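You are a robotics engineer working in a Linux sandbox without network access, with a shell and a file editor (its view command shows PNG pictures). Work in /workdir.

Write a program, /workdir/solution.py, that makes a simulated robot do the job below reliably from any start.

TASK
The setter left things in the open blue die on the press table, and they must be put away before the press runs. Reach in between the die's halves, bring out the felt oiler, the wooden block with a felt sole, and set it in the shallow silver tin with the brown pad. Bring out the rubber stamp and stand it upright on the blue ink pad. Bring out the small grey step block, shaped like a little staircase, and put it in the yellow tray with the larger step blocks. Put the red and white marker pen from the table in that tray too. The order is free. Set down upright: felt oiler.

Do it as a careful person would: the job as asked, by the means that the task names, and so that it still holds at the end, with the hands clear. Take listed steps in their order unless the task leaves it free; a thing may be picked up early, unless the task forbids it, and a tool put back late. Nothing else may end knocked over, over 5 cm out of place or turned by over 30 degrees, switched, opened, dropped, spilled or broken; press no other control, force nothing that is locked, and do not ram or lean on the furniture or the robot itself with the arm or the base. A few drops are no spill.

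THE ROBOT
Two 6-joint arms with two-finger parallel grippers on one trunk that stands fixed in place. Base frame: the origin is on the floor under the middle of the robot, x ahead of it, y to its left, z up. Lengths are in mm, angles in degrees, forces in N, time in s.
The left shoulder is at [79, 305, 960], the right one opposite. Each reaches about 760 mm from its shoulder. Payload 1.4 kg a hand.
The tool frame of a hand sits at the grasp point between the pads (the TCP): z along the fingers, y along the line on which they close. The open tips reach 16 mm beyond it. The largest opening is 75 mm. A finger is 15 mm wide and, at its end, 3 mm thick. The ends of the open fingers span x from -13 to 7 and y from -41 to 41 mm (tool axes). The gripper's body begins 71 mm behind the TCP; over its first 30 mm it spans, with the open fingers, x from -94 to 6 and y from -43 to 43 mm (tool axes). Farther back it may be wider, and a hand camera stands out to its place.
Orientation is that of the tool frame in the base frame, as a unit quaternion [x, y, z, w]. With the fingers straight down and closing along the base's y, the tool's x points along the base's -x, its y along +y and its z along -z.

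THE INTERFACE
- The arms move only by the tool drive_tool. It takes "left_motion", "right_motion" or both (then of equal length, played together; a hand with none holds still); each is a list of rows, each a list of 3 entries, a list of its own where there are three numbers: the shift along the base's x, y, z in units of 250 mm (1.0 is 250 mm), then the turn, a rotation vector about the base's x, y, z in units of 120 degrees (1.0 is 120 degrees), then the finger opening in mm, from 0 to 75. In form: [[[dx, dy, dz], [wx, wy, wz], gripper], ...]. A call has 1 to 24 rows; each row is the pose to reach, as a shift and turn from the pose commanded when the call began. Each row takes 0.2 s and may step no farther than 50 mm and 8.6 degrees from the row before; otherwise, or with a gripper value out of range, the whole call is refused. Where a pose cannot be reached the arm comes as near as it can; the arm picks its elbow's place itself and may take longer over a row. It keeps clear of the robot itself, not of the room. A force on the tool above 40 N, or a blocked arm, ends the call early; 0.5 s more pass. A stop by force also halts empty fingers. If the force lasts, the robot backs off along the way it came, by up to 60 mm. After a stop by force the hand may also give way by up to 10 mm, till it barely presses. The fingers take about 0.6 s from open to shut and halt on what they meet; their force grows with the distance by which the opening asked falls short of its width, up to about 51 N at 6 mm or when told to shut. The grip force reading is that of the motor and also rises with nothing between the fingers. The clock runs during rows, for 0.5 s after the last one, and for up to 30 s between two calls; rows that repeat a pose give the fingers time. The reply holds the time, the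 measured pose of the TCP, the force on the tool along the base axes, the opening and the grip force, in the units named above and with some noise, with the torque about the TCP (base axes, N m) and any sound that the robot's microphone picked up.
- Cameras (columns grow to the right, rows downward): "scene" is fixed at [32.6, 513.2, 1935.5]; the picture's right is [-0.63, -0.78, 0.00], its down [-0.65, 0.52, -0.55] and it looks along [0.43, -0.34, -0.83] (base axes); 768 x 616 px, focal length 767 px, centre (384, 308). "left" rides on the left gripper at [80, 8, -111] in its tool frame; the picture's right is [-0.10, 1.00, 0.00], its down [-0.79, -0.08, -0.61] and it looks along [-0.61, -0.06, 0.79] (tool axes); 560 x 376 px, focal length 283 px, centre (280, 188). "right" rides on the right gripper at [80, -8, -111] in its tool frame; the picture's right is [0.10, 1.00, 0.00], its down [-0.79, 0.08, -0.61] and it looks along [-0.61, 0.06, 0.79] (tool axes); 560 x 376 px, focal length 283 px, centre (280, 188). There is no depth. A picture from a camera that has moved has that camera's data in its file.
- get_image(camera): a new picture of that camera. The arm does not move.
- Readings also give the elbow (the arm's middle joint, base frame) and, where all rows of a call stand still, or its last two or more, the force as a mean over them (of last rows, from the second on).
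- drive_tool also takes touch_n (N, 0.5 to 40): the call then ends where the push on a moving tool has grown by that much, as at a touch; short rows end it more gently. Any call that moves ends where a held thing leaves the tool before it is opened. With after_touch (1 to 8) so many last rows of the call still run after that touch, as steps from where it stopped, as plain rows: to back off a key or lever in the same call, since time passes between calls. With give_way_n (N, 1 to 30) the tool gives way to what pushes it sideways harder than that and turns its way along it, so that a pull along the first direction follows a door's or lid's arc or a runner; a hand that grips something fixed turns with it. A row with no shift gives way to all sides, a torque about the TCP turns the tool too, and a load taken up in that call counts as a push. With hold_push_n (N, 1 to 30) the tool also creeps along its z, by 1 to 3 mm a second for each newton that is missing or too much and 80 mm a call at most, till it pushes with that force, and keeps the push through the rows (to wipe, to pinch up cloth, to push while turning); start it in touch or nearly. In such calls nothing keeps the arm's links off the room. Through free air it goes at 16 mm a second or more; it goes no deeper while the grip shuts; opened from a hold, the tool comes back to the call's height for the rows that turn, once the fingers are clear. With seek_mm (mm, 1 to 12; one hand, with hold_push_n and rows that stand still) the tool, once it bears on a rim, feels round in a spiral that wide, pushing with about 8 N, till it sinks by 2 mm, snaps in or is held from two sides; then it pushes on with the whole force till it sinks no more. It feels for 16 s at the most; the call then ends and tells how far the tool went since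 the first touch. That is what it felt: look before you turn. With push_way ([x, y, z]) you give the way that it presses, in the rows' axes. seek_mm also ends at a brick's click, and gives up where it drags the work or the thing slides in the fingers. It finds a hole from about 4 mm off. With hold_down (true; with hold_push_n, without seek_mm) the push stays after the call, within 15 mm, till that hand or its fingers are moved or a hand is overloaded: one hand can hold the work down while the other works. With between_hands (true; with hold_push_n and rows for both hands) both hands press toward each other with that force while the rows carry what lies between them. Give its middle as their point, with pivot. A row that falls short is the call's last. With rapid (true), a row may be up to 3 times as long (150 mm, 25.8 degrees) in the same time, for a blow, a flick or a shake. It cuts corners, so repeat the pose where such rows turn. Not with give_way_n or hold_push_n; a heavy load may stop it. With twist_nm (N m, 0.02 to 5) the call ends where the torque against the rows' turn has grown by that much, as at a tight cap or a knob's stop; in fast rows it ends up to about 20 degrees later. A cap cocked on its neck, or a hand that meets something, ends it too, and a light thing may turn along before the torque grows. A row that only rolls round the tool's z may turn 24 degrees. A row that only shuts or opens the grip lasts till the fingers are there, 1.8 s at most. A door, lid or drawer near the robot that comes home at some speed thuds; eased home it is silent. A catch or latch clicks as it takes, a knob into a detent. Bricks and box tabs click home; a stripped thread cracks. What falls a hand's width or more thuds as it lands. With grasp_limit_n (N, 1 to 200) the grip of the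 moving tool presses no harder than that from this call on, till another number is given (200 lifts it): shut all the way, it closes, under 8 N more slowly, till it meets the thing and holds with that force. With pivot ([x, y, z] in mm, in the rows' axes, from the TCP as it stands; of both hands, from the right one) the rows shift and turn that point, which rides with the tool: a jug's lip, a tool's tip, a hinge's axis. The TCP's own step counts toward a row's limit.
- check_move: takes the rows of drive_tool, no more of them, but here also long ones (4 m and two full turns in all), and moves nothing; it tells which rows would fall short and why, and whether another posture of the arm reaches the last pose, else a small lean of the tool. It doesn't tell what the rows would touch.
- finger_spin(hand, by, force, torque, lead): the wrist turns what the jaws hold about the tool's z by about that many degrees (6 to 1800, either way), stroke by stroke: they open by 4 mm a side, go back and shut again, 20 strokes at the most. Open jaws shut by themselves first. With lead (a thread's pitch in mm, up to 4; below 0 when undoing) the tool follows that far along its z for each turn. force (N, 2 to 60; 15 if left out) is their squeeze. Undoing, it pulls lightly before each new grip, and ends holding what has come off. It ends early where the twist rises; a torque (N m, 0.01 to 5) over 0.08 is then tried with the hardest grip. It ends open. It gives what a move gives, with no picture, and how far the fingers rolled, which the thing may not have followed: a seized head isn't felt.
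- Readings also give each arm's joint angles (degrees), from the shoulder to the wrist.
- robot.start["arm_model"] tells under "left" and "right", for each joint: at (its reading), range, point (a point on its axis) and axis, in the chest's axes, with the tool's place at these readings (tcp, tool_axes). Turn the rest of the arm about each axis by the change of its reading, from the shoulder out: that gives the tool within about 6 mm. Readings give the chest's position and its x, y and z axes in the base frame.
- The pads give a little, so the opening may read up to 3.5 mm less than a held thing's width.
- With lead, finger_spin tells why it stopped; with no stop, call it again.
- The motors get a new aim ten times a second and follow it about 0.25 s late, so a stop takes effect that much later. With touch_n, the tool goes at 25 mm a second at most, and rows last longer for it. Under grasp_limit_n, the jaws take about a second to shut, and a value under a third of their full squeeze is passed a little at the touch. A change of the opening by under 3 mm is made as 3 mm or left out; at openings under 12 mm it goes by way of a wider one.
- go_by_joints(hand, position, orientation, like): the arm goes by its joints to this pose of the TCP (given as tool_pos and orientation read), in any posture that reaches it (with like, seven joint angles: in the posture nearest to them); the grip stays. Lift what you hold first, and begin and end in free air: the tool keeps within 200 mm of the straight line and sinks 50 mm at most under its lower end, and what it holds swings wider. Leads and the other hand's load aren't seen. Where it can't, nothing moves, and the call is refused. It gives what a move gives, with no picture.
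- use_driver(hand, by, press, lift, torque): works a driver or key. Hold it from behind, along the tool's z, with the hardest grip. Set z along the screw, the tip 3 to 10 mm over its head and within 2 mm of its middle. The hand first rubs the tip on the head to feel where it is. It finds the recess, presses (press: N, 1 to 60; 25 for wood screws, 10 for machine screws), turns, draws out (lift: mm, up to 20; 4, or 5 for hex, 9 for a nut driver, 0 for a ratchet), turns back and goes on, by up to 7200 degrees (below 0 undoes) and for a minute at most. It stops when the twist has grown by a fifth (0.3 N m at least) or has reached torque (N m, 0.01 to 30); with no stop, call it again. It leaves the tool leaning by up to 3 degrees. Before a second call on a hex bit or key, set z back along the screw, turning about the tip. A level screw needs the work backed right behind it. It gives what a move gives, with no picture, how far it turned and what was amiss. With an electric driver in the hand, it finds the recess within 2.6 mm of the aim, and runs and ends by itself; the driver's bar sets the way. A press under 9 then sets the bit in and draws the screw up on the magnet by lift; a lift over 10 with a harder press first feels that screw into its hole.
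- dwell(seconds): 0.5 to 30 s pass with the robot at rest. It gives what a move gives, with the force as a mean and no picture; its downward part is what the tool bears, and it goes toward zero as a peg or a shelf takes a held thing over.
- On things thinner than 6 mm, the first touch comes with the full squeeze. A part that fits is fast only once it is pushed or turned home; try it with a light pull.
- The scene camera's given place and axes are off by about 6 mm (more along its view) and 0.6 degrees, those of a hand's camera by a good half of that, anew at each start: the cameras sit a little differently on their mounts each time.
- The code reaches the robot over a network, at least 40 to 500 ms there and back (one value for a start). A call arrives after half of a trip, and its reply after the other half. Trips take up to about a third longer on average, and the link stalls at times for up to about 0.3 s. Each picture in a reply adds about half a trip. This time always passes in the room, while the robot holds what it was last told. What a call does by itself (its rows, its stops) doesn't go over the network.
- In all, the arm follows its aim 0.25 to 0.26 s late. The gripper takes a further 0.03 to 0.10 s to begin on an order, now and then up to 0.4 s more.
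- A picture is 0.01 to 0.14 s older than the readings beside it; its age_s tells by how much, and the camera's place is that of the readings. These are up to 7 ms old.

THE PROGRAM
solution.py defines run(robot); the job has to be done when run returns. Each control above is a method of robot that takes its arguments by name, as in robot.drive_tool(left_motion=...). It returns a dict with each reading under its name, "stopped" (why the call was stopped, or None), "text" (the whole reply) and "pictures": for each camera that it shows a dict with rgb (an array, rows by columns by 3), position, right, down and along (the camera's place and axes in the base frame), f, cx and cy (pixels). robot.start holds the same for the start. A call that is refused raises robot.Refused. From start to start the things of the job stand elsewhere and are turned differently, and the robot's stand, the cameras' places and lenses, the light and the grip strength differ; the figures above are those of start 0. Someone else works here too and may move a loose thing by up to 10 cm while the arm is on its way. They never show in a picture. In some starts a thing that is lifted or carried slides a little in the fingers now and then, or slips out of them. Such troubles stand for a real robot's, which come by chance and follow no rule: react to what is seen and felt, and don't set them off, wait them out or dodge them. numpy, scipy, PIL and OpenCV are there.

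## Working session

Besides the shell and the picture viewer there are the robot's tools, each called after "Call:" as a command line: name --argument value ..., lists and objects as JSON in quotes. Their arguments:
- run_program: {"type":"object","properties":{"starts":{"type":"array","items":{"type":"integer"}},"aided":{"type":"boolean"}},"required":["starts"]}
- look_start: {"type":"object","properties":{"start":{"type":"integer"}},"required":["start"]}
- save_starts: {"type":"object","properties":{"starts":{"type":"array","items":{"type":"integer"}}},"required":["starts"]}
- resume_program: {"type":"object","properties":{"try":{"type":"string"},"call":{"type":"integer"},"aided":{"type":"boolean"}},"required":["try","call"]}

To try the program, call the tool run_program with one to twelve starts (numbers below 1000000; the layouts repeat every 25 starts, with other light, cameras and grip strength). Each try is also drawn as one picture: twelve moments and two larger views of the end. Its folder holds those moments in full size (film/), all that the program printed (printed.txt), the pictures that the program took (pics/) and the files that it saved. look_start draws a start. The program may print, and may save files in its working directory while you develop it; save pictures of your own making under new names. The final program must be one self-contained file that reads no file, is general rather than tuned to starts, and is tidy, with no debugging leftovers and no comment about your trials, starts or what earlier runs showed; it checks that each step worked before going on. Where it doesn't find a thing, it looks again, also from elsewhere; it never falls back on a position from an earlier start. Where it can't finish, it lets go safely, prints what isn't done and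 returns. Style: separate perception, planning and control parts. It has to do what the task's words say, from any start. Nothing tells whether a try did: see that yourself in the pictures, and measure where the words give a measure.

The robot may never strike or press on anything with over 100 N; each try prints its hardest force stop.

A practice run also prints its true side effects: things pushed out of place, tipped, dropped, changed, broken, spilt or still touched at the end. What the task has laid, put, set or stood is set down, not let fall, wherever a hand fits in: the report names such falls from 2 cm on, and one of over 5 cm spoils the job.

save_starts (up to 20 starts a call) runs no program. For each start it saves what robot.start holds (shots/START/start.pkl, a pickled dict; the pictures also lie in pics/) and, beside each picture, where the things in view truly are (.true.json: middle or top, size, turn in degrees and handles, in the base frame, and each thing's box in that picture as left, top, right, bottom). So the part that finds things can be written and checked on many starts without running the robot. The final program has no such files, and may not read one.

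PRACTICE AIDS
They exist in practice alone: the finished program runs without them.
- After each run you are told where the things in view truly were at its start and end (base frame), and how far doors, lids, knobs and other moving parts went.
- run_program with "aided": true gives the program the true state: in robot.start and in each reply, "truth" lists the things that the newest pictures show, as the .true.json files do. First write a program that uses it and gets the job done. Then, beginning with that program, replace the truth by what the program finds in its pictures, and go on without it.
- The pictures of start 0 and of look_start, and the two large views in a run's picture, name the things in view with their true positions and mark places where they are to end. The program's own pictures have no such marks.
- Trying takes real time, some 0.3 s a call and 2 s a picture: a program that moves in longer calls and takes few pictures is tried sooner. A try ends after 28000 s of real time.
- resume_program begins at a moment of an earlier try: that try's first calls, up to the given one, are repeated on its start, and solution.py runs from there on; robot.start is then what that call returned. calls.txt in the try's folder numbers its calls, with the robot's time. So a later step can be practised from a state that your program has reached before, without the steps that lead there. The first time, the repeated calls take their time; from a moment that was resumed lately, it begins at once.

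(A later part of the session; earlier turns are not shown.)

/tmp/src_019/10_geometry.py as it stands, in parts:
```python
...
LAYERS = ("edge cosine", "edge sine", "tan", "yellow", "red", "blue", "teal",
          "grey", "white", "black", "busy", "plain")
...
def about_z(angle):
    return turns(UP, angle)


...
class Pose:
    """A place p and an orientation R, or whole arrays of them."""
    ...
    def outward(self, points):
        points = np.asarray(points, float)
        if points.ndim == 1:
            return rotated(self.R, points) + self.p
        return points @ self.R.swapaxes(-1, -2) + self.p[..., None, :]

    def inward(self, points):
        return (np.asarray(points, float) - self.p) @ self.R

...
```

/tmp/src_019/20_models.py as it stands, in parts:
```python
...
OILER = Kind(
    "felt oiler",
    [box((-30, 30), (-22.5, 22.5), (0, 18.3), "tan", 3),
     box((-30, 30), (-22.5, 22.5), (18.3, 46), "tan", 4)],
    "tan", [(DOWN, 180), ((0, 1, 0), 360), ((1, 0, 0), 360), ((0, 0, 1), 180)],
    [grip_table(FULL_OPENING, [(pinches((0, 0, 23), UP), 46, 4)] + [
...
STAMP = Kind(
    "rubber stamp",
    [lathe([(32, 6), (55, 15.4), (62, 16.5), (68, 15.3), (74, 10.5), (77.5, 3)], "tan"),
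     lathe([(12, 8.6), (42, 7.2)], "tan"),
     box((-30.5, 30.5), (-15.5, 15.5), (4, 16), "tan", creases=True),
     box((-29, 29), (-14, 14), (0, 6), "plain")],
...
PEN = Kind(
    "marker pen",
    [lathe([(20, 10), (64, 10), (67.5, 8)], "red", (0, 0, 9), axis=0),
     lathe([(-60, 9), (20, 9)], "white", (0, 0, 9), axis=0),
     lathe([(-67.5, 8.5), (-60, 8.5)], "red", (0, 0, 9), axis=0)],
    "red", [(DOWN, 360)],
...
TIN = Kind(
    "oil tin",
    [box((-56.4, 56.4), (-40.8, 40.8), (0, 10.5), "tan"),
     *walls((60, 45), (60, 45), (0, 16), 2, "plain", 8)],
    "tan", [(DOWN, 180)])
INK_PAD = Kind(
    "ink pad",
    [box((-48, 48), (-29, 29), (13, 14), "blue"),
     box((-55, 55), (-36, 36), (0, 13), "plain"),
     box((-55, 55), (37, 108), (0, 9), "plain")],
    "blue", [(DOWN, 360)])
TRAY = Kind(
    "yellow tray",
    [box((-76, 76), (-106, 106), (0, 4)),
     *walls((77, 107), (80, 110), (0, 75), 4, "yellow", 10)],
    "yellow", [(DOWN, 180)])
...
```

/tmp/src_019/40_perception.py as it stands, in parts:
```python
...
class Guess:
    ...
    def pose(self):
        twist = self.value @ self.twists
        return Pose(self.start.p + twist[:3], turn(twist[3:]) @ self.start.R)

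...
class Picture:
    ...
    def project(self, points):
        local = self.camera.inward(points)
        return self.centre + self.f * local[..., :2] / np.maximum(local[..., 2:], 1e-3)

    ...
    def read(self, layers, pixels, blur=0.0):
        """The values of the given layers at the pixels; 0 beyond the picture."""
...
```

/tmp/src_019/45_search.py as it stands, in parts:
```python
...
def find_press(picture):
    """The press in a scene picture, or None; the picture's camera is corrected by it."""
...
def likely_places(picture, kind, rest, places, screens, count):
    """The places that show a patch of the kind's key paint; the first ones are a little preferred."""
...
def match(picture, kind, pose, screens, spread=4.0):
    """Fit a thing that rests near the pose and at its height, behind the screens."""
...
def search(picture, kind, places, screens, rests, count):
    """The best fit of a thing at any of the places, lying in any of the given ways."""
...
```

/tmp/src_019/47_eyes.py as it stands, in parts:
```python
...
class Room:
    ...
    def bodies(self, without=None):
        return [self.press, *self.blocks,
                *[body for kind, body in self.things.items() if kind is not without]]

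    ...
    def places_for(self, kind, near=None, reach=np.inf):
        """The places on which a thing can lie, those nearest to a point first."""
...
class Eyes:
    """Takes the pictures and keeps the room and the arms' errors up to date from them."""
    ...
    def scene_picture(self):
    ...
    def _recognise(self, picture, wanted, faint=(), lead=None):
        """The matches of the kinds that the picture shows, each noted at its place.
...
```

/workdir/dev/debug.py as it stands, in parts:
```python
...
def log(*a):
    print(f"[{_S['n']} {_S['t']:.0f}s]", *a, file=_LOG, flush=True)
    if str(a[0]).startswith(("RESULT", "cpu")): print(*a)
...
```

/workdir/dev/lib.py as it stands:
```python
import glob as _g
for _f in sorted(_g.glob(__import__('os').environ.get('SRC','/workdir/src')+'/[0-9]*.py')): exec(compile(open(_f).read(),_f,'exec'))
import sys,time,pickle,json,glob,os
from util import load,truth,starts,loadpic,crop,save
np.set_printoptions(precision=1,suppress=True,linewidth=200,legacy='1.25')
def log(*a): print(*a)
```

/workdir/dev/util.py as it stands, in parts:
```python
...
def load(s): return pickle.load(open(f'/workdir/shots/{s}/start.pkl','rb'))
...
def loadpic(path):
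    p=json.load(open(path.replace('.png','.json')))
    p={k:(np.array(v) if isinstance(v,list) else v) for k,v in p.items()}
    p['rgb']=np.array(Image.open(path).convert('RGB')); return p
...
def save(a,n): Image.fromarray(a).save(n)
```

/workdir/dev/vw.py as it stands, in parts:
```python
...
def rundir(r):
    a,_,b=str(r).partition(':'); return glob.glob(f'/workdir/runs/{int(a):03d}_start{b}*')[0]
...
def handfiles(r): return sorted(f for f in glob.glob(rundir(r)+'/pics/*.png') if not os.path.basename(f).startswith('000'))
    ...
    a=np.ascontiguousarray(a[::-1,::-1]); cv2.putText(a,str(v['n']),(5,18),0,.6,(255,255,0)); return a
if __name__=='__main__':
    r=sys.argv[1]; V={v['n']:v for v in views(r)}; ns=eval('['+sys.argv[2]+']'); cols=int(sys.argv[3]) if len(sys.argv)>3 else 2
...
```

View /workdir/dev/a.png

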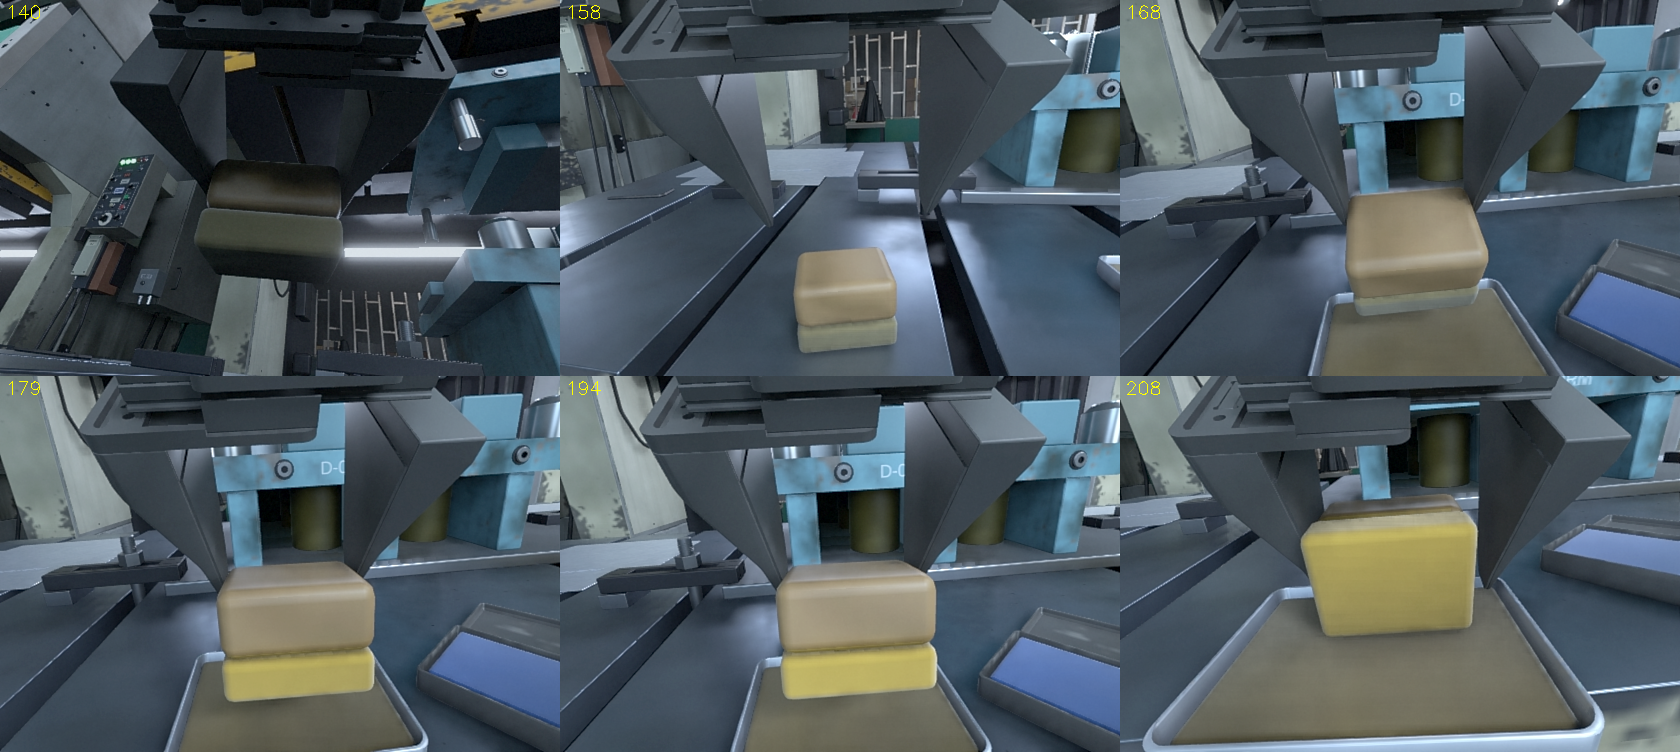

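```bash
cd /workdir/dev; export OMP_NUM_THREADS=1 OPENBLAS_NUM_THREADS=1; cat util.py; ls ../runs/019_start109/pics | head -12; head -14 ../runs/019_start109/calls.txt | cut -c1-150; cat > s1.py <<'E'
# first scene look of a run, replayed
from vw import *
import lib
def first_scene(r):
    f=[f for f in handfiles(r) if 'scene' in f][1]
    return loadpic(f)
def scene_eyes(r):
    s=int(rundir(r).split('start')[-1]); d=load(s%25)
    class R:
        start=d
        def get_image(s,camera): return dict(pictures={camera:pic})
    pic=first_scene(r); rob=R(); arms=[]
    e=Eyes(rob,arms); assert e.find_press(); return e,s
if __name__=='__main__':
    for r in sys.argv[1].split(','):
        e,s=scene_eyes(r); room=e.room; p=e.scene_picture(); o=room.press.pose.p; print(r,o)
        e._recognise(p,[TRAY,INK_PAD,TIN,PEN])
        for k,dy,dx in((OILER,100,87),(STAMP,0,90)):
            S=room.bodies(k); m=match(p,k,Pose(o+(dx,dy,210),about_z(-90)),S); print(' true',k.name,round(m.quality,2),round(m.share,2),m.pose.p-o)
            print('  likely',(np.array(likely_places(p,k,k.rests[0][0],room.places_for(k),S,6))-o).round().tolist())
        a=np.hstack([p.rgb.astype(np.uint8),np.dstack([p.layers[LAYERS.index('tan')]*255]*3).astype(np.uint8)]); save(a,'/workdir/dev/a.png')
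E
python s1.py 19:113,19:109
```

```text
import json,glob,pickle,numpy as np,cv2
from PIL import Image
def load(s): return pickle.load(open(f'/workdir/shots/{s}/start.pkl','rb'))
def truth(s): return json.load(open(f'/workdir/shots/{s}/pics/000_scene.true.json'))['things']
def starts(): return sorted(int(p.split('/')[-1]) for p in glob.glob('/workdir/shots/*'))
def proj(p,X):
    X=np.asarray(X,float)-p['position']
    z=X@np.array(p['along'])
    return np.stack([p['cx']+p['f']*(X@np.array(p['right']))/z,p['cy']+p['f']*(X@np.array(p['down']))/z],-1)
def ray(p,u,v):
    d=np.array(p['along'])+(u-p['cx'])/p['f']*np.array(p['right'])+(v-p['cy'])/p['f']*np.array(p['down'])
    return d/np.linalg.norm(d)
def onz(p,u,v,z):
    d=ray(p,u,v); return np.array(p['position'])+d*(z-p['position'][2])/d[2]
def loadpic(path):
    p=json.load(open(path.replace('.png','.json')))
    p={k:(np.array(v) if isinstance(v,list) else v) for k,v in p.items()}
    p['rgb']=np.array(Image.open(path).convert('RGB')); return p
def crop(rgb,x0,y0,x1,y1,k,gam=1.0,grid=0):
    c=rgb[y0:y1,x0:x1].astype(np.float32)/255
    c=(c**gam*255).astype(np.uint8)
    c=cv2.resize(c,None,fx=k,fy=k,interpolation=cv2.INTER_CUBIC)
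    if grid:
        for x in range((x0//grid+1)*grid,x1,grid):
            cv2.line(c,(int((x-x0)*k),0),(int((x-x0)*k),8),(255,255,0)); cv2.putText(c,str(x),(int((x-x0)*k),20),0,.4,(255,255,0))
        for y in range((y0//grid+1)*grid,y1,grid):
            cv2.line(c,(0,int((y-y0)*k)),(8,int((y-y0)*k)),(255,255,0)); cv2.putText(c,str(y),(10,int((y-y0)*k)),0,.4,(255,255,0))
    return c
def save(a,n): Image.fromarray(a).save(n)
000_left.json
000_left.png
000_right.json
000_right.png
000_scene.json
000_scene.png
003_left.json
003_left.png
008_right.json
008_right.png
012_right.json
012_right.png
1 2.5 s drive_tool
2 4.2 s dwell
3 4.4 s get_image
4 10.0 s drive_tool
5 12.5 s drive_tool
6 14.2 s dwell
7 14.4 s get_image
8 20.1 s drive_tool
9 21.8 s dwell
10 21.9 s get_image
11 22.7 s get_image
12 26.2 s get_image
13 54.7 s drive_tool
14 58.4 s drive_tool
19:113 [ 641.1 -230.3  900. ]
  miss yellow tray 0.0 0.0
  see yellow tray 0.86 1.0
  miss ink pad 0.0 0.0
  see ink pad 0.9 1.0
  miss oil tin 0.0 0.0
  see oil tin 0.98 1.0
  miss marker pen 0.0 0.0
  see marker pen 0.95 1.0
 true felt oiler 0.91 0.33 [ 87.8  99.1 210. ]
  likely [[-222.0, 133.0, 12.0], [-209.0, 204.0, 12.0], [-210.0, 156.0, 12.0], [-222.0, 181.0, 12.0], [-198.0, 132.0, 12.0], [-233.0, 205.0, 12.0]]
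 true rubber stamp 0.89 0.25 [ 90.5  -0.7 210. ]
  likely [[-197.0, 204.0, 12.0], [-198.0, 132.0, 12.0], [-246.0, 133.0, 12.0], [-245.0, 205.0, 12.0], [-221.0, 205.0, 12.0], [-210.0, 192.0, 12.0]]
19:109 [ 652.9 -220.3  900. ]
  miss yellow tray 0.0 0.0
  see yellow tray 0.9 1.0
  miss ink pad 0.0 0.0
  see ink pad 0.9 1.0
  miss oil tin 0.0 0.0
  see oil tin 0.98 1.0
  miss marker pen 0.0 0.0
  see marker pen 0.91 1.0
 true felt oiler 0.87 0.44 [ 87.   99.8 210. ]
  likely [[-237.0, 133.0, 12.0], [-236.0, 206.0, 12.0], [-244.0, 180.0, 12.0], [-229.0, 158.0, 12.0], [-213.0, 136.0, 12.0], [-260.0, 202.0, 12.0]]
 true rubber stamp 0.77 0.27 [ 95.5   0.  210. ]
  likely [[-225.0, 207.0, 12.0], [-272.0, 200.0, 12.0], [-213.0, 136.0, 12.0], [-260.0, 129.0, 12.0], [-246.0, 119.0, 12.0], [47.0, 97.0, 208.0]]
```

View /workdir/dev/a.png

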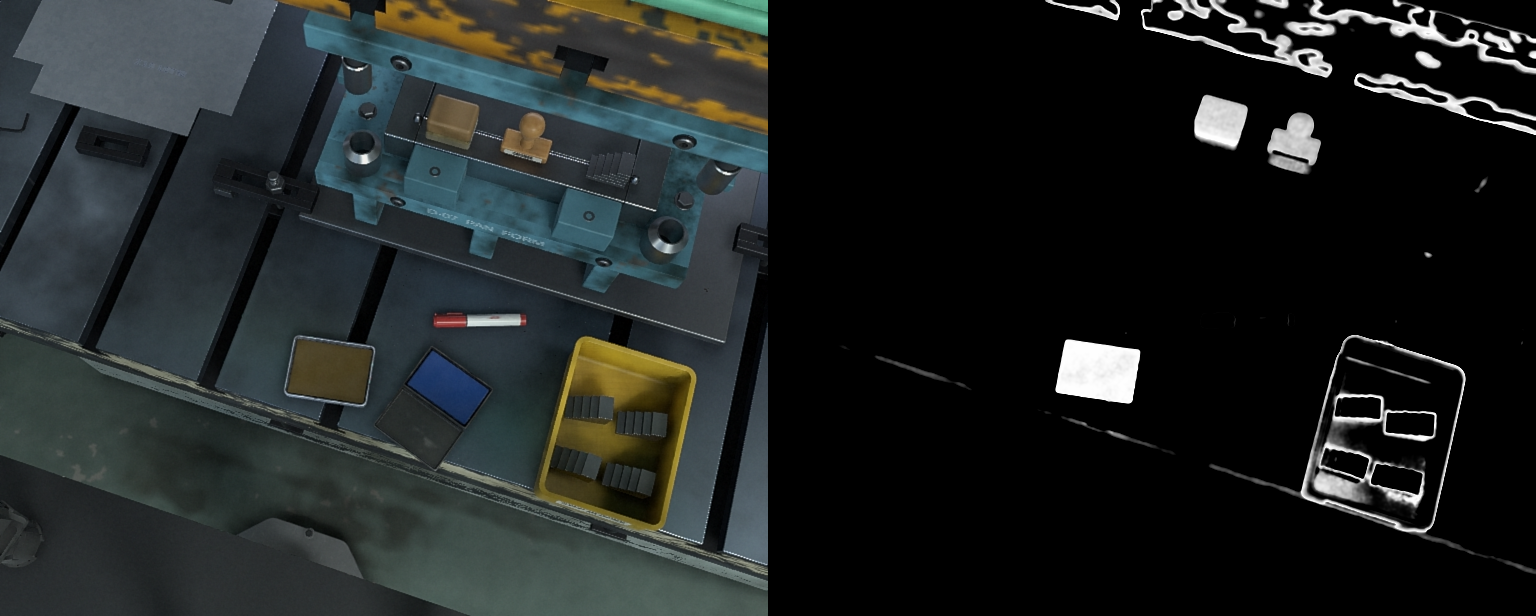

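```bash
cd /workdir/dev; export OMP_NUM_THREADS=1 OPENBLAS_NUM_THREADS=1; cat > s2.py <<'E'
from s1 import *
ims=[]
for r in sys.argv[1].split(','):
    e,s=scene_eyes(r); p=e.scene_picture(); o=e.room.press.pose; print(r,o.inward(p.camera.p))
    a=((p.rgb/255)**.7*255).astype(np.uint8).copy()
    for x,z,c in((0,486,(255,255,255)),(-20,486,(255,0,0)),(-40,486,(0,255,0)),(-72,486,(255,0,255))):
        u=p.project(o.outward([[x,-300,z],[x,300,z]])).astype(int); cv2.line(a,tuple(u[0]),tuple(u[1]),c,1)
    ims.append(a[:330])
save(np.vstack([np.hstack(ims[:2]),np.hstack(ims[2:])]),'a.png')
E
python s2.py 19:109,19:105,19:112,19:114
cd ../runs; for f in 01[3569]*/log.txt; do echo $f $(grep -A40 "release felt oiler" $f | grep "see felt oiler" | awk '{print $6"/"$7}' | tr '\n' ' ') "|" $(awk '/RESULT felt/{p=1} p' $f | grep "see felt oiler" | awk '{print $6"/"$7}' | tr '\n' ' ') ; done | cut -c1-250
```

```text
19:109 [-476.2    6.8 1204.1]
19:105 [-424.9  647.4  737.8]
19:112 [-434.4 -758.4  997.8]
19:114 [-628.8  227.  1039.9]
013_start0/log.txt 0.9/0.9 0.9/1.0 0.9/1.0 | 0.89/1.0 0.89/1.0 0.88/0.75 0.89/1.0
013_start7/log.txt 0.92/1.0 0.93/1.0 0.88/1.0 | 0.94/1.0 0.66/0.25 0.9/0.48 0.33/0.28 0.85/0.58 0.94/1.0
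015_start11/log.txt |
015_start15/log.txt 0.88/1.0 0.88/1.0 0.93/1.0 | 0.94/1.0 0.85/0.54 0.62/0.2 0.61/0.14 0.06/0.02 0.9/1.0
015_start18/log.txt 0.93/1.0 0.94/1.0 0.95/1.0 | 0.94/1.0 0.92/0.56 0.9/0.89 0.94/1.0
015_start2/log.txt 1.0/1.0 1.0/1.0 0.99/1.0 0.98/0.18 | 0.98/0.18 0.56/0.91 0.53/0.16 0.61/0.32 0.89/1.0
016_start17/log.txt 0.95/1.0 0.95/1.0 0.98/1.0 | 0.91/1.0 0.97/1.0 0.97/1.0 0.95/0.66 0.82/0.58 0.97/0.57 0.98/0.24 0.94/0.56 0.96/0.77 0.88/0.73 0.96/0.57 1.0/0.24
016_start20/log.txt 1.0/0.88 1.0/1.0 0.96/1.0 | 0.91/1.0 0.97/0.88 0.94/1.0 0.91/1.0
016_start21/log.txt 0.9/1.0 0.91/1.0 0.94/1.0 | 0.97/1.0 0.94/0.48 0.99/1.0 0.97/1.0
016_start3/log.txt 0.92/1.0 0.92/1.0 0.92/1.0 | 0.91/1.0 0.86/0.84 0.87/0.48 0.9/0.83 0.89/0.93 0.9/1.0
016_start36/log.txt 0.96/1.0 0.98/1.0 0.99/1.0 | 1.0/1.0 0.95/0.54 0.92/0.61 0.94/0.74 1.0/1.0
016_start8/log.txt 0.99/1.0 1.0/1.0 0.96/1.0 |
019_start105/log.txt 0.97/0.87 0.98/1.0 0.98/1.0 0.95/1.0 | 0.95/1.0 0.95/1.0 0.96/1.0 0.96/1.0 0.95/1.0
019_start109/log.txt | 0.57/1.0 0.55/1.0 0.57/1.0
019_start110/log.txt 0.97/1.0 0.97/1.0 1.01/1.0 1.01/1.0 0.95/1.0 1.0/1.0 | 1.0/1.0 0.99/1.0 0.83/0.57 0.92/0.84 0.99/1.0
019_start112/log.txt 0.98/1.0 0.99/1.0 1.0/1.0 0.99/1.0 0.94/1.0 | 0.94/1.0 0.96/1.0 0.75/0.17 0.94/1.0
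019_start113/log.txt 1.0/1.0 1.0/1.0 0.57/0.83 0.49/0.9 0.89/1.0 0.92/1.0 1.0/1.0 | 0.86/0.71 0.88/1.0 0.85/0.7 0.86/0.71 0.85/0.71 0.93/0.91 0.73/1.0 0.78/1.0 0.95/1.0 0.97/1.0 1.0/1.0
019_start114/log.txt 0.98/1.0 0.98/1.0 0.97/1.0 0.91/1.0 | 0.91/1.0 0.88/1.0 0.06/0.05 0.82/0.27 0.89/0.51 0.86/1.0
```

View /workdir/dev/a.png

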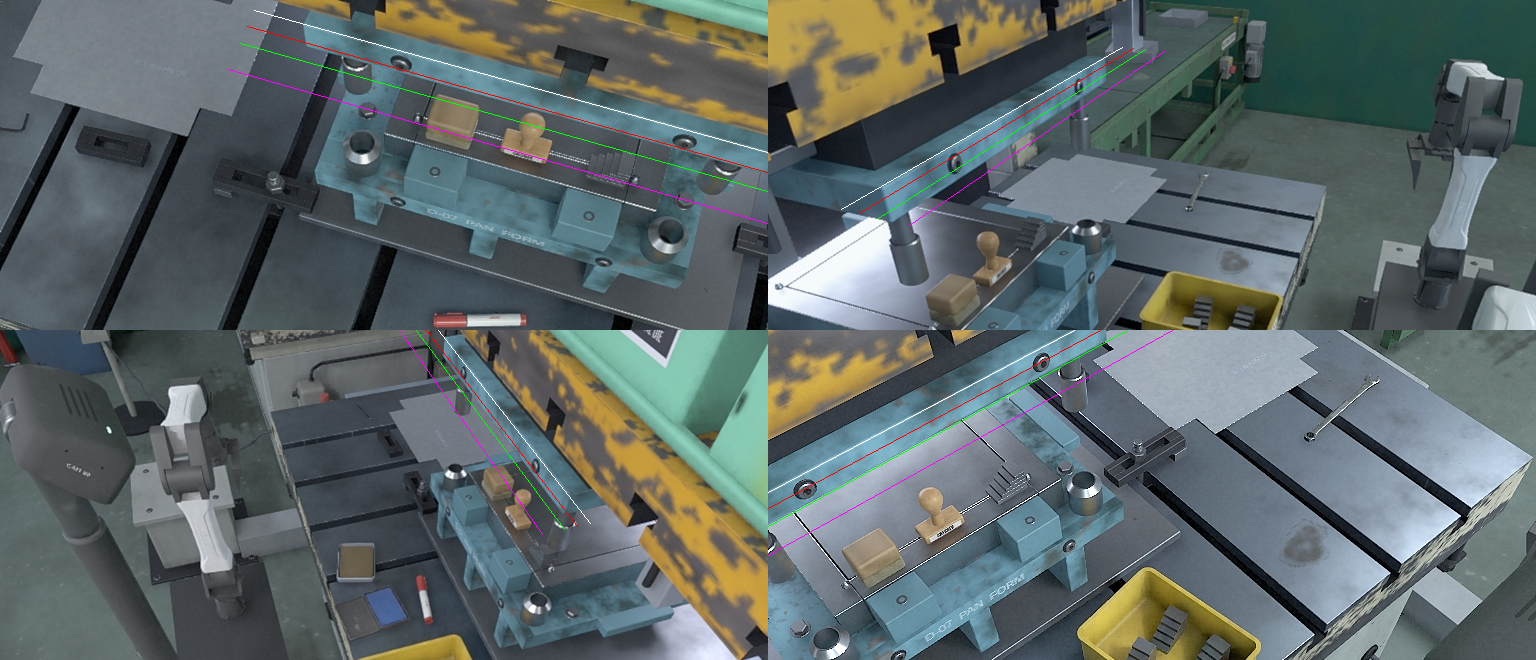

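```bash
cd /workdir/runs; for f in 01[35689]*/log.txt; do echo "== $f"; awk '/  grip [a-z]/{k=$4" "$5} /  grip [0-9]/{ $1="";$2="";$3=""; print "   ",k,$0}' $f | cut -c1-110; done | grep -v "^==" | sort | awk '{print}' | column -c 230 | head -90
```

```text
bash: column: command not found
```

```bash
cd /workdir/runs; python - <<'E'
import re,glob
import numpy as np
for f in sorted(glob.glob('019*/log.txt')+glob.glob('016*/log.txt')):
    L=open(f).read().split('\n'); out=[]; cur=None
    for l in L:
        if 'placing' in l: cur=[]
        m=re.search(r' d ([lr]) (\d+) \[([^]]*)\] (\d+) F \[([^]]*)\]',l)
        if m and cur is not None:
            p=np.array(m[3].split(),float); F=np.array(m[5].split(),float); cur.append(f'{p[2]:.0f}:{F[2]:.0f}')
        m=re.search(r'lower (\S+)',l)
        if m and cur: cur[-1]+=f'({m[1]})'
        m=re.search(r'release (\w+ \w+)',l)
        if m and cur is not None: name=m[1]; cur.append('R'); rel=len(cur)
        if cur and 'R' in cur and len(cur)>cur.index('R')+1: print(f[:12],name.split()[1],' '.join(cur)); cur=None
E
```

```text
016_start17/ pen 1016:-4 965:1 970:-1 974:-0 931:2(4.2) 928:2(0.8) 927:5(0.1) R 926:2
016_start17/ oiler 988:2 949:2 936:5(0.7) 935:5(0.4) R 926:1
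016_start17/ oiler 996:2 953:1 949:-0 949:-1 940:5(2.2) 940:8(1.8) R 931:4
016_start17/ stamp 1010:2 1011:-1 980:2 973:1 962:4(2.2) 962:-0(2.3) R 955:2
016_start20/ step 1020:1 978:0 928:-1(-3.8) 927:-3(-4.8) R 928:-1
016_start20/ pen 1017:-2 974:2 926:2(-2.3) 925:1(-3.3) R 927:3
016_start20/ oiler 976:-2 988:-2 964:2 946:1 940:4(4.5) 940:6(4.6) R 921:2
016_start20/ oiler 997:2 956:1 942:5(1.3) 941:7(0.2) R 937:3
016_start20/ stamp 1010:0 1014:0 981:2 974:1 965:2(4.5) 965:3(4.1) R 958:3
016_start20/ stamp 1024:0 983:0 972:4(3.4) 971:5(2.6) R 959:1
016_start21/ step 1020:-6 974:-1 977:-3 930:1(-1.2) 928:3(-3.1) R 929:-1
016_start21/ pen 1019:3 978:2 929:1(-2.3) 929:5(-2.7) R 930:0
016_start21/ oiler 990:2 947:2 935:5(0.8) 935:6(0.8) R 924:1
016_start21/ oiler 992:1 993:0 954:0 942:6(2.1) 941:10(1.4) R 942:-0
016_start21/ stamp 1009:-1 971:1 967:2 957:3(2.0) 957:3(1.4) R 949:2
016_start21/ stamp 1022:-0 979:2 980:1 969:4(-0.5) 969:2(-0.5) R 969:2
016_start3/l step 1020:-5 974:-2 979:-2 932:-2(-2.0) 929:-1(-4.8) 928:-0(-6.3) R 928:-2
016_start3/l pen 967:2 973:2 928:4(0.3) 927:3(-0.7) R 929:1
016_start3/l oiler 947:2 939:6(7.0) 938:9(5.7) R 915:2
016_start3/l oiler 996:1 952:1 939:5(0.4) 938:9(0.2) R 939:-1
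016_start3/l stamp 1020:1 975:2 966:2(4.1) 965:4(3.3) R 950:3
016_start3/l stamp 1026:1 980:1 976:0 976:-2 980:-3 969:4(1.1) 968:8(0.5) R 969:0
016_start36/ step 1018:-1 1019:0 981:-1 950:9(15.6) 945:1(10.6) 942:7(8.0) 942:13(7.2) R 927:6
016_start36/ pen 1015:1 1010:1 965:2 966:0 925:4(4.0) 924:9(2.7) R 926:9
016_start36/ oiler 986:2 944:2 939:5(7.3) 938:4(6.3) R 921:4
016_start36/ oiler 994:2 952:0 942:5(2.2) 942:9(1.9) R 931:3
016_start36/ stamp 974:2 961:4(1.6) 960:3(0.9) R 954:2
016_start36/ stamp 1025:-3 1022:-2 978:0 979:1 968:5(0.2) 967:5(-1.0) R 963:2
016_start8/l pen 1009:-3 1017:1 979:1 976:-1 976:-2 961:-2(33.3) 960:0(32.5) R 960:-2
016_start8/l oiler 977:-2 989:-1 970:2 947:1 938:3(3.0) 938:5(2.5) R 928:2
016_start8/l oiler 1002:-1 949:1 953:-1 959:-2 953:-0(8.4) 948:4(3.2) 948:1(2.9) R 949:-0
019_start105 step 1017:-3 1018:-4 1023:-2 984:-1 984:-4 984:-4 983:-5 967:-2(31.7) 961:-0(25.4) 954:-2(18.6) 932:3(-2.9) 932:6(-3.5) R 933:3
019_start105 pen 1013:-3 963:2 972:-1 976:2 976:-0 932:3(4.3) 931:4(2.9) R 932:3
019_start105 oiler 991:2 986:2 944:2 932:5(2.4) 933:4(2.4) R 921:1
019_start105 oiler 998:1 958:2 950:-0 950:-1 941:3(1.1) 941:9(1.1) R 934:3
019_start105 stamp 1027:-2 1026:-0 1019:-0 983:2 980:2 970:3(3.4) 970:3(3.5) 969:3(2.6) R 953:3
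019_start105 stamp 1026:-0 1023:-2 988:1 980:2 980:-1 980:-3 984:-2 970:4(1.1) 970:6(0.2) R 966:3
019_start109 step 976:-1 983:-2 940:0(1.4) 938:0(-0.0) R 939:-1
019_start109 pen 1013:-2 976:1 973:2 927:1(-0.5) 922:2(-4.9) 920:2(-7.4) 919:6(-8.5) R 918:5
019_start109 stamp 1016:1 973:2 967:3(6.8) 967:5(6.8) 966:6(5.3) 964:6(4.2) R 931:3
019_start109 stamp 1019:2 977:1 965:6(2.2) 964:6(1.3) R 956:3
019_start110 step 1017:-4 1018:-0 1020:-1 982:-1 983:-2 982:-3 932:1(-1.9) 932:3(-2.3) R 932:2
019_start110 pen 1017:-2 965:-1 974:0 930:2(2.5) 929:3(1.5) R 930:3
019_start110 oiler 991:0 988:-0 950:1 943:1 942:-0 944:-1 943:3(10.1) 942:4(9.8) 942:7(8.7) R 913:3
019_start110 oiler 996:-3 1003:-1 966:1 957:1 946:3(1.0) 944:6(-0.5) R 933:2
019_start110 oiler 996:-0 946:1 946:-2 951:-3 941:4(2.0) 942:4(2.4) R 940:2
019_start110 stamp 976:2 972:2 964:4(4.2) 964:4(3.7) 964:4(4.1) 962:5(2.2) R 932:3
019_start110 stamp 1025:2 983:1 982:2 969:4(1.5) 968:6(0.3) R 970:1
019_start112 step 1018:-5 972:-0 979:-1 926:-2(-5.6) 925:1(-6.7) R 926:1
019_start112 pen 1012:-2 958:-0 962:-1 976:0 975:-2 974:1 929:3(6.3) 929:7(5.7) 928:8(5.1) 927:9(4.5) R 928:8
019_start112 oiler 984:-4 994:-2 961:2 951:2 947:6(8.8) 946:8(8.1) 944:10(6.3) 941:12(3.1) 940:13(2.3) R 910:6
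019_start112 oiler 1006:-0 968:1 966:1 955:7(2.4) 952:11(0.1) 952:11(-0.1) R 935:3
019_start112 stamp 1017:1 976:3 967:3(5.0) 966:3(4.8) 966:3(4.5) 965:4(3.7) R 932:1
019_start112 stamp 1030:-1 1025:-2 979:1 983:0 972:5(2.0) 971:8(0.9) R 966:3
019_start113 step 1015:0 1023:1 981:-1 981:-2 931:-1(-2.9) 928:2(-6.4) 927:5(-7.5) R 926:2
019_start113 pen 1013:-2 1015:-0 979:2 979:1 929:2(-2.0) 927:4(-4.0) R 928:2
019_start113 oiler 992:1 950:2 948:1 940:4(5.9) 940:4(5.4) 940:6(5.0) 939:8(4.1) R 910:3
019_start113 oiler 990:-2 959:5 958:7 958:5 958:7 957:7 955:12(17.3) 953:19(15.2) 948:23(10.3) 924:19(-14.4) R 924:17
019_start113 stamp 1008:-1 1014:-0 978:1 972:2 961:3(1.5) 960:4(0.6) R 962:1
019_start113 stamp 1023:1 980:0 969:4(2.4) 968:7(1.6) R 959:2
019_start113 oiler 1006:-1 989:1 922:0(22.4) 920:2(20.2) 922:1(21.6) R 920:-1
019_start114 step 1016:-6 966:-0 973:-1 934:3(6.3) 933:5(5.2) 931:6(3.9) 926:1(-1.6) 926:6(-1.7) R 926:2
019_start114 pen 1011:-2 1012:-2 967:2 969:0 972:-1 926:2(-0.6) 925:1(-1.0) R 927:2
019_start114 oiler 988:2 946:3 936:5(2.7) 935:6(1.8) R 925:4
019_start114 oiler 998:3 955:2 941:5(-0.3) 940:7(-1.2) R 932:2
019_start114 stamp 1016:-1 979:2 973:2 962:3(1.4) 962:4(1.3) R 956:1
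019_start114 stamp 1028:0 1023:-2 983:2 981:1 972:5(2.4) 971:7(1.3) R 961:2
```

```bash
cd /workdir/runs; for f in 01[35689]*/log.txt; do awk -v f=${f:0:12} '/  grip [a-z]/{k=$5} /  grip [0-9]/{n=$1; $1="";$2="";$3=""; print k,f,n,$0}' $f | cut -c1-100; done | sort | awk '{printf "%-92s%s", $0, (NR%2?"":"\n")}' | sed 's/  */ /g'
```

```text
oiler 013_start0/l [118 0.92 0.99 1 [ 0.2 -0.6 -0.5] [ 0.3 -0.6 0.3] oiler 013_start0/l [98 0.73 0.88 9 [ 0.4 0.2 -1.1] [0.6 0.7 0.5] 
oiler 013_start7/l [122 0.67 0.99 9 [-2.8 0.4 3.5] [0.3 1.2 0.2] oiler 013_start7/l [147 0.87 1.0 1 [-0.5 -0.6 0.9] [-0. -0.4 -0.8] 
oiler 015_start15/ [112 0.77 1.0 2 [-0.6 -0.4 -1.2] [0.2 1.2 0.3] oiler 015_start15/ [91 0.6 0.97 10 [-0.2 0.9 9.5] [ 0.2 -10.2 -0. ] 
oiler 015_start18/ [124 0.7 0.96 10 [ 0.9 -0.2 -0.7] [ 0.5 -1. 0.4] oiler 015_start18/ [145 0.81 0.95 2 [ 2.9 -0.6 10.5] [-0.1 -2.8 0.3] 
oiler 015_start2/l [122 0.91 1.0 1 [-1.3 -0.2 -0.2] [-0.1 0.5 0.4] oiler 015_start2/l [98 0.79 0.99 2 [12.6 -0.1 5.9] [ 0. -9.1 -0. ] 
oiler 016_start17/ [74 0.81 0.95 1 [ 1.2 -0.5 -1. ] [0.9 1.5 0.3] oiler 016_start17/ [95 0.9 0.98 1 [-0.7 -0.8 0.3] [ 0.3 0.2 -0.2] 
oiler 016_start20/ [114 0.86 1.0 1 [ 0. -0.1 -0. ] [-0.7 0.5 -0.1] oiler 016_start20/ [87 0.76 0.95 1 [ 1.5 -0.7 0.9] [1.4 1. 0.1] 
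oiler 016_start21/ [112 0.82 1.0 1 [ 1.1 -0.5 -2. ] [-0.1 0.3 -0.2] oiler 016_start21/ [91 0.59 0.95 10 [-2. -0.1 -0.1] [ 0.1 -1.8 0.6] 
oiler 016_start3/l [120 0.71 0.94 10 [-2.3 -0.7 1.9] [0.1 1.2 0.3] oiler 016_start3/l [141 0.81 1.0 1 [-0.2 -0.3 0.3] [-0.1 -0.5 -0.3] 
oiler 016_start36/ [134 0.77 0.92 2 [-1.3 0.1 -1.7] [0.4 1.3 0.2] oiler 016_start36/ [154 0.86 1.0 1 [ 1.3 -0.3 -1.9] [-0.1 1.1 0.1] 
oiler 016_start8/l [103 0.76 0.96 1 [-2.2 0.7 1.7] [ 0.1 -3.8 0.2] oiler 016_start8/l [128 0.88 0.99 2 [ 0.5 -0.6 4.5] [-0.1 -4.1 0. ] 
oiler 018_start17/ [205 0.8 0.95 10 [-29.1 -0.4 -0.9] [ 0.2 -81.1 -0.2] oiler 018_start17/ [209 0.89 0.98 1 [-0.7 0.1 0.2] [-0. -1.2 -0.2] 
oiler 018_start17/ [212 0.89 0.99 1 [ 0.8 -0. -0.7] [0.1 1.1 0.3] oiler 018_start17/ [240 0.94 0.9 1 [ 0.7 -0.3 0.1] [-0.3 0.7 -0.3] 
oiler 018_start17/ [252 0.88 0.9 1 [0.7 0. 2.7] [-0.2 -1.1 -0. ] oiler 018_start8/l [201 0.89 0.99 1 [-1. 0.4 -0.6] [0.3 0.2 0. ] 
oiler 019_start105 [111 0.74 0.94 10 [-2. -0.1 -0.6] [0.8 0.5 0.2] oiler 019_start105 [134 0.91 0.99 1 [ 0.5 -0.5 0.2] [-0.3 -0.2 -0.2] 
oiler 019_start110 [126 0.73 0.89 10 [-12.7 -0.5 20.7] [ -0.1 -46.5 -0.8] oiler 019_start110 [130 0.95 0.95 1 [ 1. -0. 1.] [-0. 0.9 0.7] 
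oiler 019_start110 [155 0.89 1.0 1 [-0.3 -0.3 0.9] [-0.1 -1. -0.4] oiler 019_start110 [96 0.64 0.94 10 [-3.5 0.7 -0.5] [ 0.4 -1.6 0. ] 
oiler 019_start112 [104 0.8 0.98 2 [ 3.4 -1.1 0.8] [ 1.2 -3.1 -0.2] oiler 019_start112 [131 0.88 0.99 2 [ 3. -0.4 9.8] [-0.4 1.4 0.3] 
oiler 019_start113 [140 0.62 0.94 10 [0.7 0.5 4.3] [0.1 3.1 0.1] oiler 019_start113 [168 0.56 0.94 10 [ 7.9 0.1 19. ] [-2.5 0.6 2.3] 
oiler 019_start113 [179 0.55 0.96 10 [-9.8 -0.6 13.9] [ -0.5 -54.2 1.6] oiler 019_start113 [194 0.5 0.98 10 [-9.9 -1. 7.2] [ -0.5 -55. 1.5] 
oiler 019_start113 [320 0.87 1.0 2 [ 3.7 0.2 -11.3] [-0.4 -0.9 0.8] oiler 019_start114 [147 0.67 0.95 10 [ 0.8 -0.1 -1.1] [ 0.6 -0.5 0.6] 
oiler 019_start114 [170 0.88 1.0 1 [-1.2 -0.5 0.6] [ 0.1 -0.5 0.4] pen 013_start0/l [33 0.88 0.95 1 [-1.2 -0.7 6.6] [-0.5 -1.1 0.5] 
pen 013_start7/l [32 0.82 0.73 1 [-3.9 0.8 6.9] [ 0.6 -1.6 0.1] pen 013_start7/l [34 0.92 0.76 1 [-2.1 0.2 2.7] [ 0.1 -0.9 -0.3] 
pen 013_start7/l [37 0.84 0.95 1 [ 0.5 0.2 -0.7] [-0.1 0. -0.4] pen 015_start11/ [36 0.87 0.77 1 [-1.9 0.4 3.9] [ 0.3 -0.6 0.5] 
pen 015_start11/ [40 0.86 0.77 1 [-0.3 0.1 0.8] [ 0. -0.1 0. ] pen 015_start15/ [24 0.89 0.76 1 [-0.4 0.7 3.4] [0.4 1.8 1.8] 
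pen 015_start18/ [56 0.78 0.92 2 [-0.9 -0.3 2.9] [0.3 0.5 0.4] pen 015_start2/l [27 0.86 0.87 1 [-1.2 0.1 1.5] [0.2 0.8 0.3] 
pen 016_start17/ [47 0.84 0.93 1 [-2.8 -0.9 5.6] [-0.3 -0.9 0.3] pen 016_start20/ [63 0.89 0.89 1 [-4.1 -0.7 5. ] [-0. -1.1 0.4] 
pen 016_start21/ [59 0.94 0.75 1 [-3.3 -0.2 6.2] [ 0.2 -1. -0.1] pen 016_start3/l [95 0.88 0.71 2 [-3.7 -1. 6.1] [ 0.3 -0.5 0.8] 
pen 016_start36/ [68 0.81 0.77 1 [-1.2 0.3 -0.8] [0.1 0.4 0.2] pen 016_start8/l [75 0.88 0.75 1 [-1.6 0.4 2.2] [ 0.2 -0.6 0.4] 
pen 018_start17/ [145 0.77 0.87 1 [-0.5 -0.5 1.3] [0.5 0. 0.9] pen 018_start8/l [144 0.87 0.79 1 [-1.6 0.6 3.2] [0. 0.3 0.2] 
pen 018_start8/l [148 0.9 0.81 1 [-0.2 -0.1 0.2] [-0.1 -0.1 0.3] pen 019_start105 [77 0.85 0.88 1 [-4.9 -0.5 4.5] [ 0.5 -0.7 0.4] 
pen 019_start109 [81 0.78 0.77 1 [-0.2 0.8 4.2] [ 0.2 -0.1 0.2] pen 019_start110 [69 0.88 0.91 1 [-4.2 1.1 5.5] [ 0.1 -0.4 -0.1] 
pen 019_start112 [71 0.82 0.86 1 [-0.8 -0.5 1.3] [ 0.2 -0.3 0.7] pen 019_start113 [71 0.9 0.75 1 [-2.8 1.1 5. ] [ 0.2 -0.8 0.1] 
pen 019_start114 [117 0.79 0.69 1 [-1.1 -0.4 1.6] [ 0. -0.6 -0.1] stamp 013_start0/l [154 0.83 0.94 1 [ 3.2 0.4 -6.7] [ 1. -0.1 0.7] 
stamp 013_start0/l [179 0.85 0.93 1 [-0.6 -0.4 2.4] [-0.2 1.4 0. ] stamp 013_start7/l [187 0.77 0.87 1 [-2.8 -0.3 -9.1] [-0.8 -5.8 0.8] 
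stamp 013_start7/l [210 0.84 0.92 1 [-3.2 0.5 4.1] [0.5 2.5 0.9] stamp 015_start15/ [138 0.71 0.95 10 [-3.8 -0.1 -0.5] [0.8 0.9 0.3] 
stamp 015_start15/ [162 0.82 0.94 1 [ 0.1 -0.2 -0.9] [ 0.6 -1.4 0.6] stamp 015_start15/ [164 0.78 0.94 1 [-0.1 -0.4 0.4] [-0.2 1.3 -0.5] 
stamp 015_start18/ [168 0.75 0.92 10 [ 1.4 0.2 -3.4] [0.5 0.4 0.5] stamp 015_start18/ [190 0.84 0.93 1 [ 0.5 -0.3 0.3] [-0.3 -0.6 -0.3] 
stamp 015_start2/l [145 0.77 0.96 2 [ -0.4 -0.1 -10.3] [-0.3 -1.5 0.4] stamp 015_start2/l [168 0.84 0.94 1 [-0.3 -0.4 1.4] [-0.5 -0.6 -0.9] 
stamp 016_start17/ [129 0.83 0.93 1 [ 0.1 0. -4.7] [-0.4 0.2 0.5] stamp 016_start17/ [155 0.79 0.93 1 [-0.7 -0.5 -0.3] [-0.2 -0.9 -0.2] 
stamp 016_start17/ [166 0.77 0.93 3 [ 14.4 4.5 -13.4] [-3.6 21.4 2.4] stamp 016_start17/ [168 0.84 0.92 1 [ 0.1 0.2 -0.4] [-0.4 0.3 -0.1] 
stamp 016_start17/ [171 0.87 0.92 1 [-0.1 0. 0.3] [-0.2 -0.1 -0. ] stamp 016_start17/ [173 0.81 0.92 1 [ 0. 0.1 -0.1] [ 0. -0.1 0.1] 
stamp 016_start17/ [175 0.83 0.93 1 [-0.2 -0.1 0.5] [-0.1 0.2 -0.1] stamp 016_start17/ [177 0.88 0.93 1 [ 0. 0.2 -0.3] [-0.2 -0.1 0.1] 
stamp 016_start17/ [179 0.84 0.93 1 [-0.2 -0. 0.5] [ 0.2 -0.1 0.1] stamp 016_start17/ [181 0.91 0.93 1 [ 0.1 0.1 -0.2] [-0.1 -0. -0. ] 
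stamp 016_start17/ [184 0.81 0.93 1 [0. 0. 0.1] [ 0. -0.3 0. ] stamp 016_start17/ [187 0.88 0.92 1 [-0. 0.2 -0. ] [-0.2 0.2 0. ] 
stamp 016_start17/ [190 0.85 0.93 1 [-0.3 -0.2 0.8] [-0.1 -0.5 -0.3] stamp 016_start17/ [193 0.88 0.93 1 [ 0.3 0.4 -1. ] [-0.2 0.4 0.3] 
stamp 016_start17/ [197 0.85 0.93 1 [-0.1 0.1 0.4] [-0. 0. 0.1] stamp 016_start17/ [201 0.9 0.92 1 [ 0. 0.1 -0.2] [-0. 0. -0.] 
stamp 016_start17/ [205 0.83 0.92 1 [ 0.1 0.1 -0. ] [ 0.1 -0.3 0.1] stamp 016_start17/ [209 0.87 0.92 1 [-0.1 0.1 0.1] [0.1 0.4 0.2] 
stamp 016_start17/ [213 0.87 0.92 1 [ 0. -0. -0.1] [ 0. -0. 0.1] stamp 016_start17/ [216 0.88 0.92 1 [-0. 0. 0.] [-0.1 -0.1 -0. ] 
stamp 016_start17/ [218 0.83 0.92 1 [ 0.1 0.1 -0.3] [ 0.1 -0. 0.2] stamp 016_start17/ [220 0.88 0.93 1 [-0.2 -0.2 0.6] [-0.1 0.1 -0.2] 
stamp 016_start17/ [222 0.87 0.92 1 [ 0.1 0.2 -0.6] [-0.2 0.1 0.1] stamp 016_start17/ [224 0.84 0.92 1 [-0.2 -0. 0.6] [ 0.1 -0.1 -0.1] 
stamp 016_start17/ [226 0.9 0.92 1 [ 0.1 0.1 -0.2] [-0.2 -0. 0. ] stamp 016_start17/ [229 0.81 0.92 1 [ 0.1 0.1 -0.1] [ 0.3 -0.5 0.2] 
stamp 016_start17/ [232 0.9 0.92 1 [ 0. 0.1 -0.2] [-0.3 0.5 -0.1] stamp 016_start20/ [142 0.83 0.93 1 [ 0.8 0. -5.8] [0.3 0.8 0.5] 
stamp 016_start20/ [168 0.84 0.94 1 [-0.3 -0.6 1.2] [-0.5 2.4 0. ] stamp 016_start21/ [139 0.83 0.94 1 [-2. 0. 2.2] [-0.4 -2. -0.4] 
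stamp 016_start21/ [161 0.83 0.94 1 [-2.3 0.1 1.9] [ 0.4 -0.5 0.5] stamp 016_start3/l [165 0.73 0.94 10 [-0.8 0.1 -0.7] [ 0.5 -0.3 0.3] 
stamp 016_start3/l [191 0.82 0.94 1 [-0.7 -0.2 -2. ] [ 0.1 -1.3 0.3] stamp 016_start36/ [185 0.77 0.94 1 [-1.4 0.5 1. ] [-0.8 -2. -0.6] 
stamp 016_start36/ [208 0.83 0.94 1 [ 0.5 -0.5 -4.7] [ 0.6 0.2 -0.9] stamp 016_start36/ [211 0.78 0.93 1 [-0.1 0.3 0.6] [-0.4 0.3 -0.1] 
stamp 018_start17/ [304 0.71 0.78 10 [2.3 0.7 1.6] [ 0.8 3.7 -2.8] stamp 018_start17/ [307 0.57 0.82 10 [ 2.3 -0.1 -0.7] [-0.1 1.1 -1.3] 
stamp 018_start8/l [289 0.8 0.95 2 [ 2.7 1.2 -6.8] [0.5 8.4 0.1] stamp 018_start8/l [310 0.91 0.94 1 [-1.4 -0.1 2.5] [ 0.3 -0.9 -1. ] 
stamp 018_start8/l [331 0.83 0.95 1 [-0.2 1.1 0.8] [0.2 1.9 0.4] stamp 018_start8/l [356 0.83 0.94 2 [-3.7 1.1 -4. ] [ 0.6 -2. 0.9] 
stamp 019_start105 [162 0.76 0.92 10 [ 0.8 0.4 -11.9] [-0.1 -5.4 0.2] stamp 019_start105 [188 0.77 0.93 1 [ 0.1 0.2 -0.3] [-0.7 -1.4 0.2] 
stamp 019_start109 [133 0.64 0.94 10 [-2.7 -0.3 -2.1] [-1. 1.7 -0.2] stamp 019_start109 [156 0.75 0.91 10 [-1.1 -0.2 -4.9] [1.1 0.3 0.3] 
stamp 019_start110 [186 0.78 0.95 1 [-2.3 0.2 1.8] [-0.1 -2. -0.5] stamp 019_start110 [216 0.82 0.94 2 [-0.6 1.6 -2.7] [-0.1 0.6 1. ] 
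stamp 019_start112 [161 0.8 0.94 1 [-0.7 0.9 -2.7] [ 0.3 -0.4 0.9] stamp 019_start112 [184 0.87 0.94 2 [-5.4 -0.9 3.1] [ 0. -5.4 0.1] 
stamp 019_start113 [253 0.84 0.94 1 [-1.5 0.7 -0.2] [ 0.1 -1.2 0.2] stamp 019_start113 [279 0.77 0.93 2 [ 1.2 0.2 -3.6] [-0.3 -1. -0.4] 
stamp 019_start114 [196 0.78 0.94 1 [-1.1 -0.1 0.5] [ 0. -1.7 0.4] stamp 019_start114 [219 0.85 0.93 1 [ 0.3 -0. -0.1] [-0.1 -0.8 0.4] 
step 013_start0/l [71 0.63 0.87 9 [-11.2 -0.2 -23.4] [ 0.1 66. -0.1] step 013_start7/l [89 0.62 0.99 9 [-12.6 -2.8 5.9] [ -1.9 -24.3 -0.6] 
step 013_start7/l [91 0.88 0.99 1 [-3.5 -3.5 3.2] [-0.9 -0.3 -0.2] step 015_start11/ [109 0.9 1.0 2 [-2. 0.6 -3.6] [-0.2 0.3 0.4] 
step 015_start11/ [82 0.85 0.99 1 [-2.1 0.3 3. ] [ 0.2 -0.2 0.1] step 015_start11/ [84 0.77 0.99 1 [-0.3 -0. 0.5] [-0. 0.1 -0.2] 
step 015_start11/ [88 0.9 0.99 1 [-0.3 0. 0.2] [ 0.1 -0.6 -0.1] step 015_start15/ [64 0.85 0.99 1 [0.2 1.2 4.5] [-0.2 -1. 0.2] 
step 015_start18/ [93 0.66 0.99 10 [ 0.6 0.5 -1.2] [-0.1 7.8 -0.3] step 015_start2/l [71 0.84 0.99 1 [-1.4 0.6 6.1] [ 0.5 -1.1 0.1] 
step 016_start20/ [33 0.85 0.97 1 [ 0.2 -0.6 -1.7] [0.1 0. 0. ] step 016_start20/ [35 0.89 0.97 1 [ 0.3 0.2 -0.3] [-0.2 0.1 0.1] 
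step 016_start21/ [32 0.91 1.0 1 [-2. 0.2 -1.2] [-0.2 -0.1 -0.2] step 016_start21/ [34 0.9 1.0 1 [ 0.2 0. -0.1] [-0.2 -0.1 -0. ] 
step 016_start3/l [62 0.84 1.0 1 [-2.2 0.2 2.1] [-0.4 -0.4 -0.1] step 016_start36/ [37 0.79 0.99 1 [-1.4 0.2 1.6] [ 0.7 0.6 -0.2] 
step 019_start105 [34 0.89 0.98 2 [-0.3 3.6 -2.2] [ 0.4 0.6 -0.4] step 019_start109 [49 0.72 0.99 10 [-2.3 0.6 0.4] [-0.3 -0.5 0.1] 
step 019_start110 [36 0.84 0.99 1 [-2.9 0.5 -0.3] [-0.3 0.1 -0.2] step 019_start112 [38 0.74 0.99 10 [-2. -3.9 2.9] [-0.2 0. 0.3] 
step 019_start113 [40 0.88 0.99 1 [-1.2 0.4 0.5] [ 0.4 -0.2 0.1] step 019_start114 [79 0.78 0.98 2 [-1.9 0.1 -3.9] [ 0.7 0.8 -0.8] 
```

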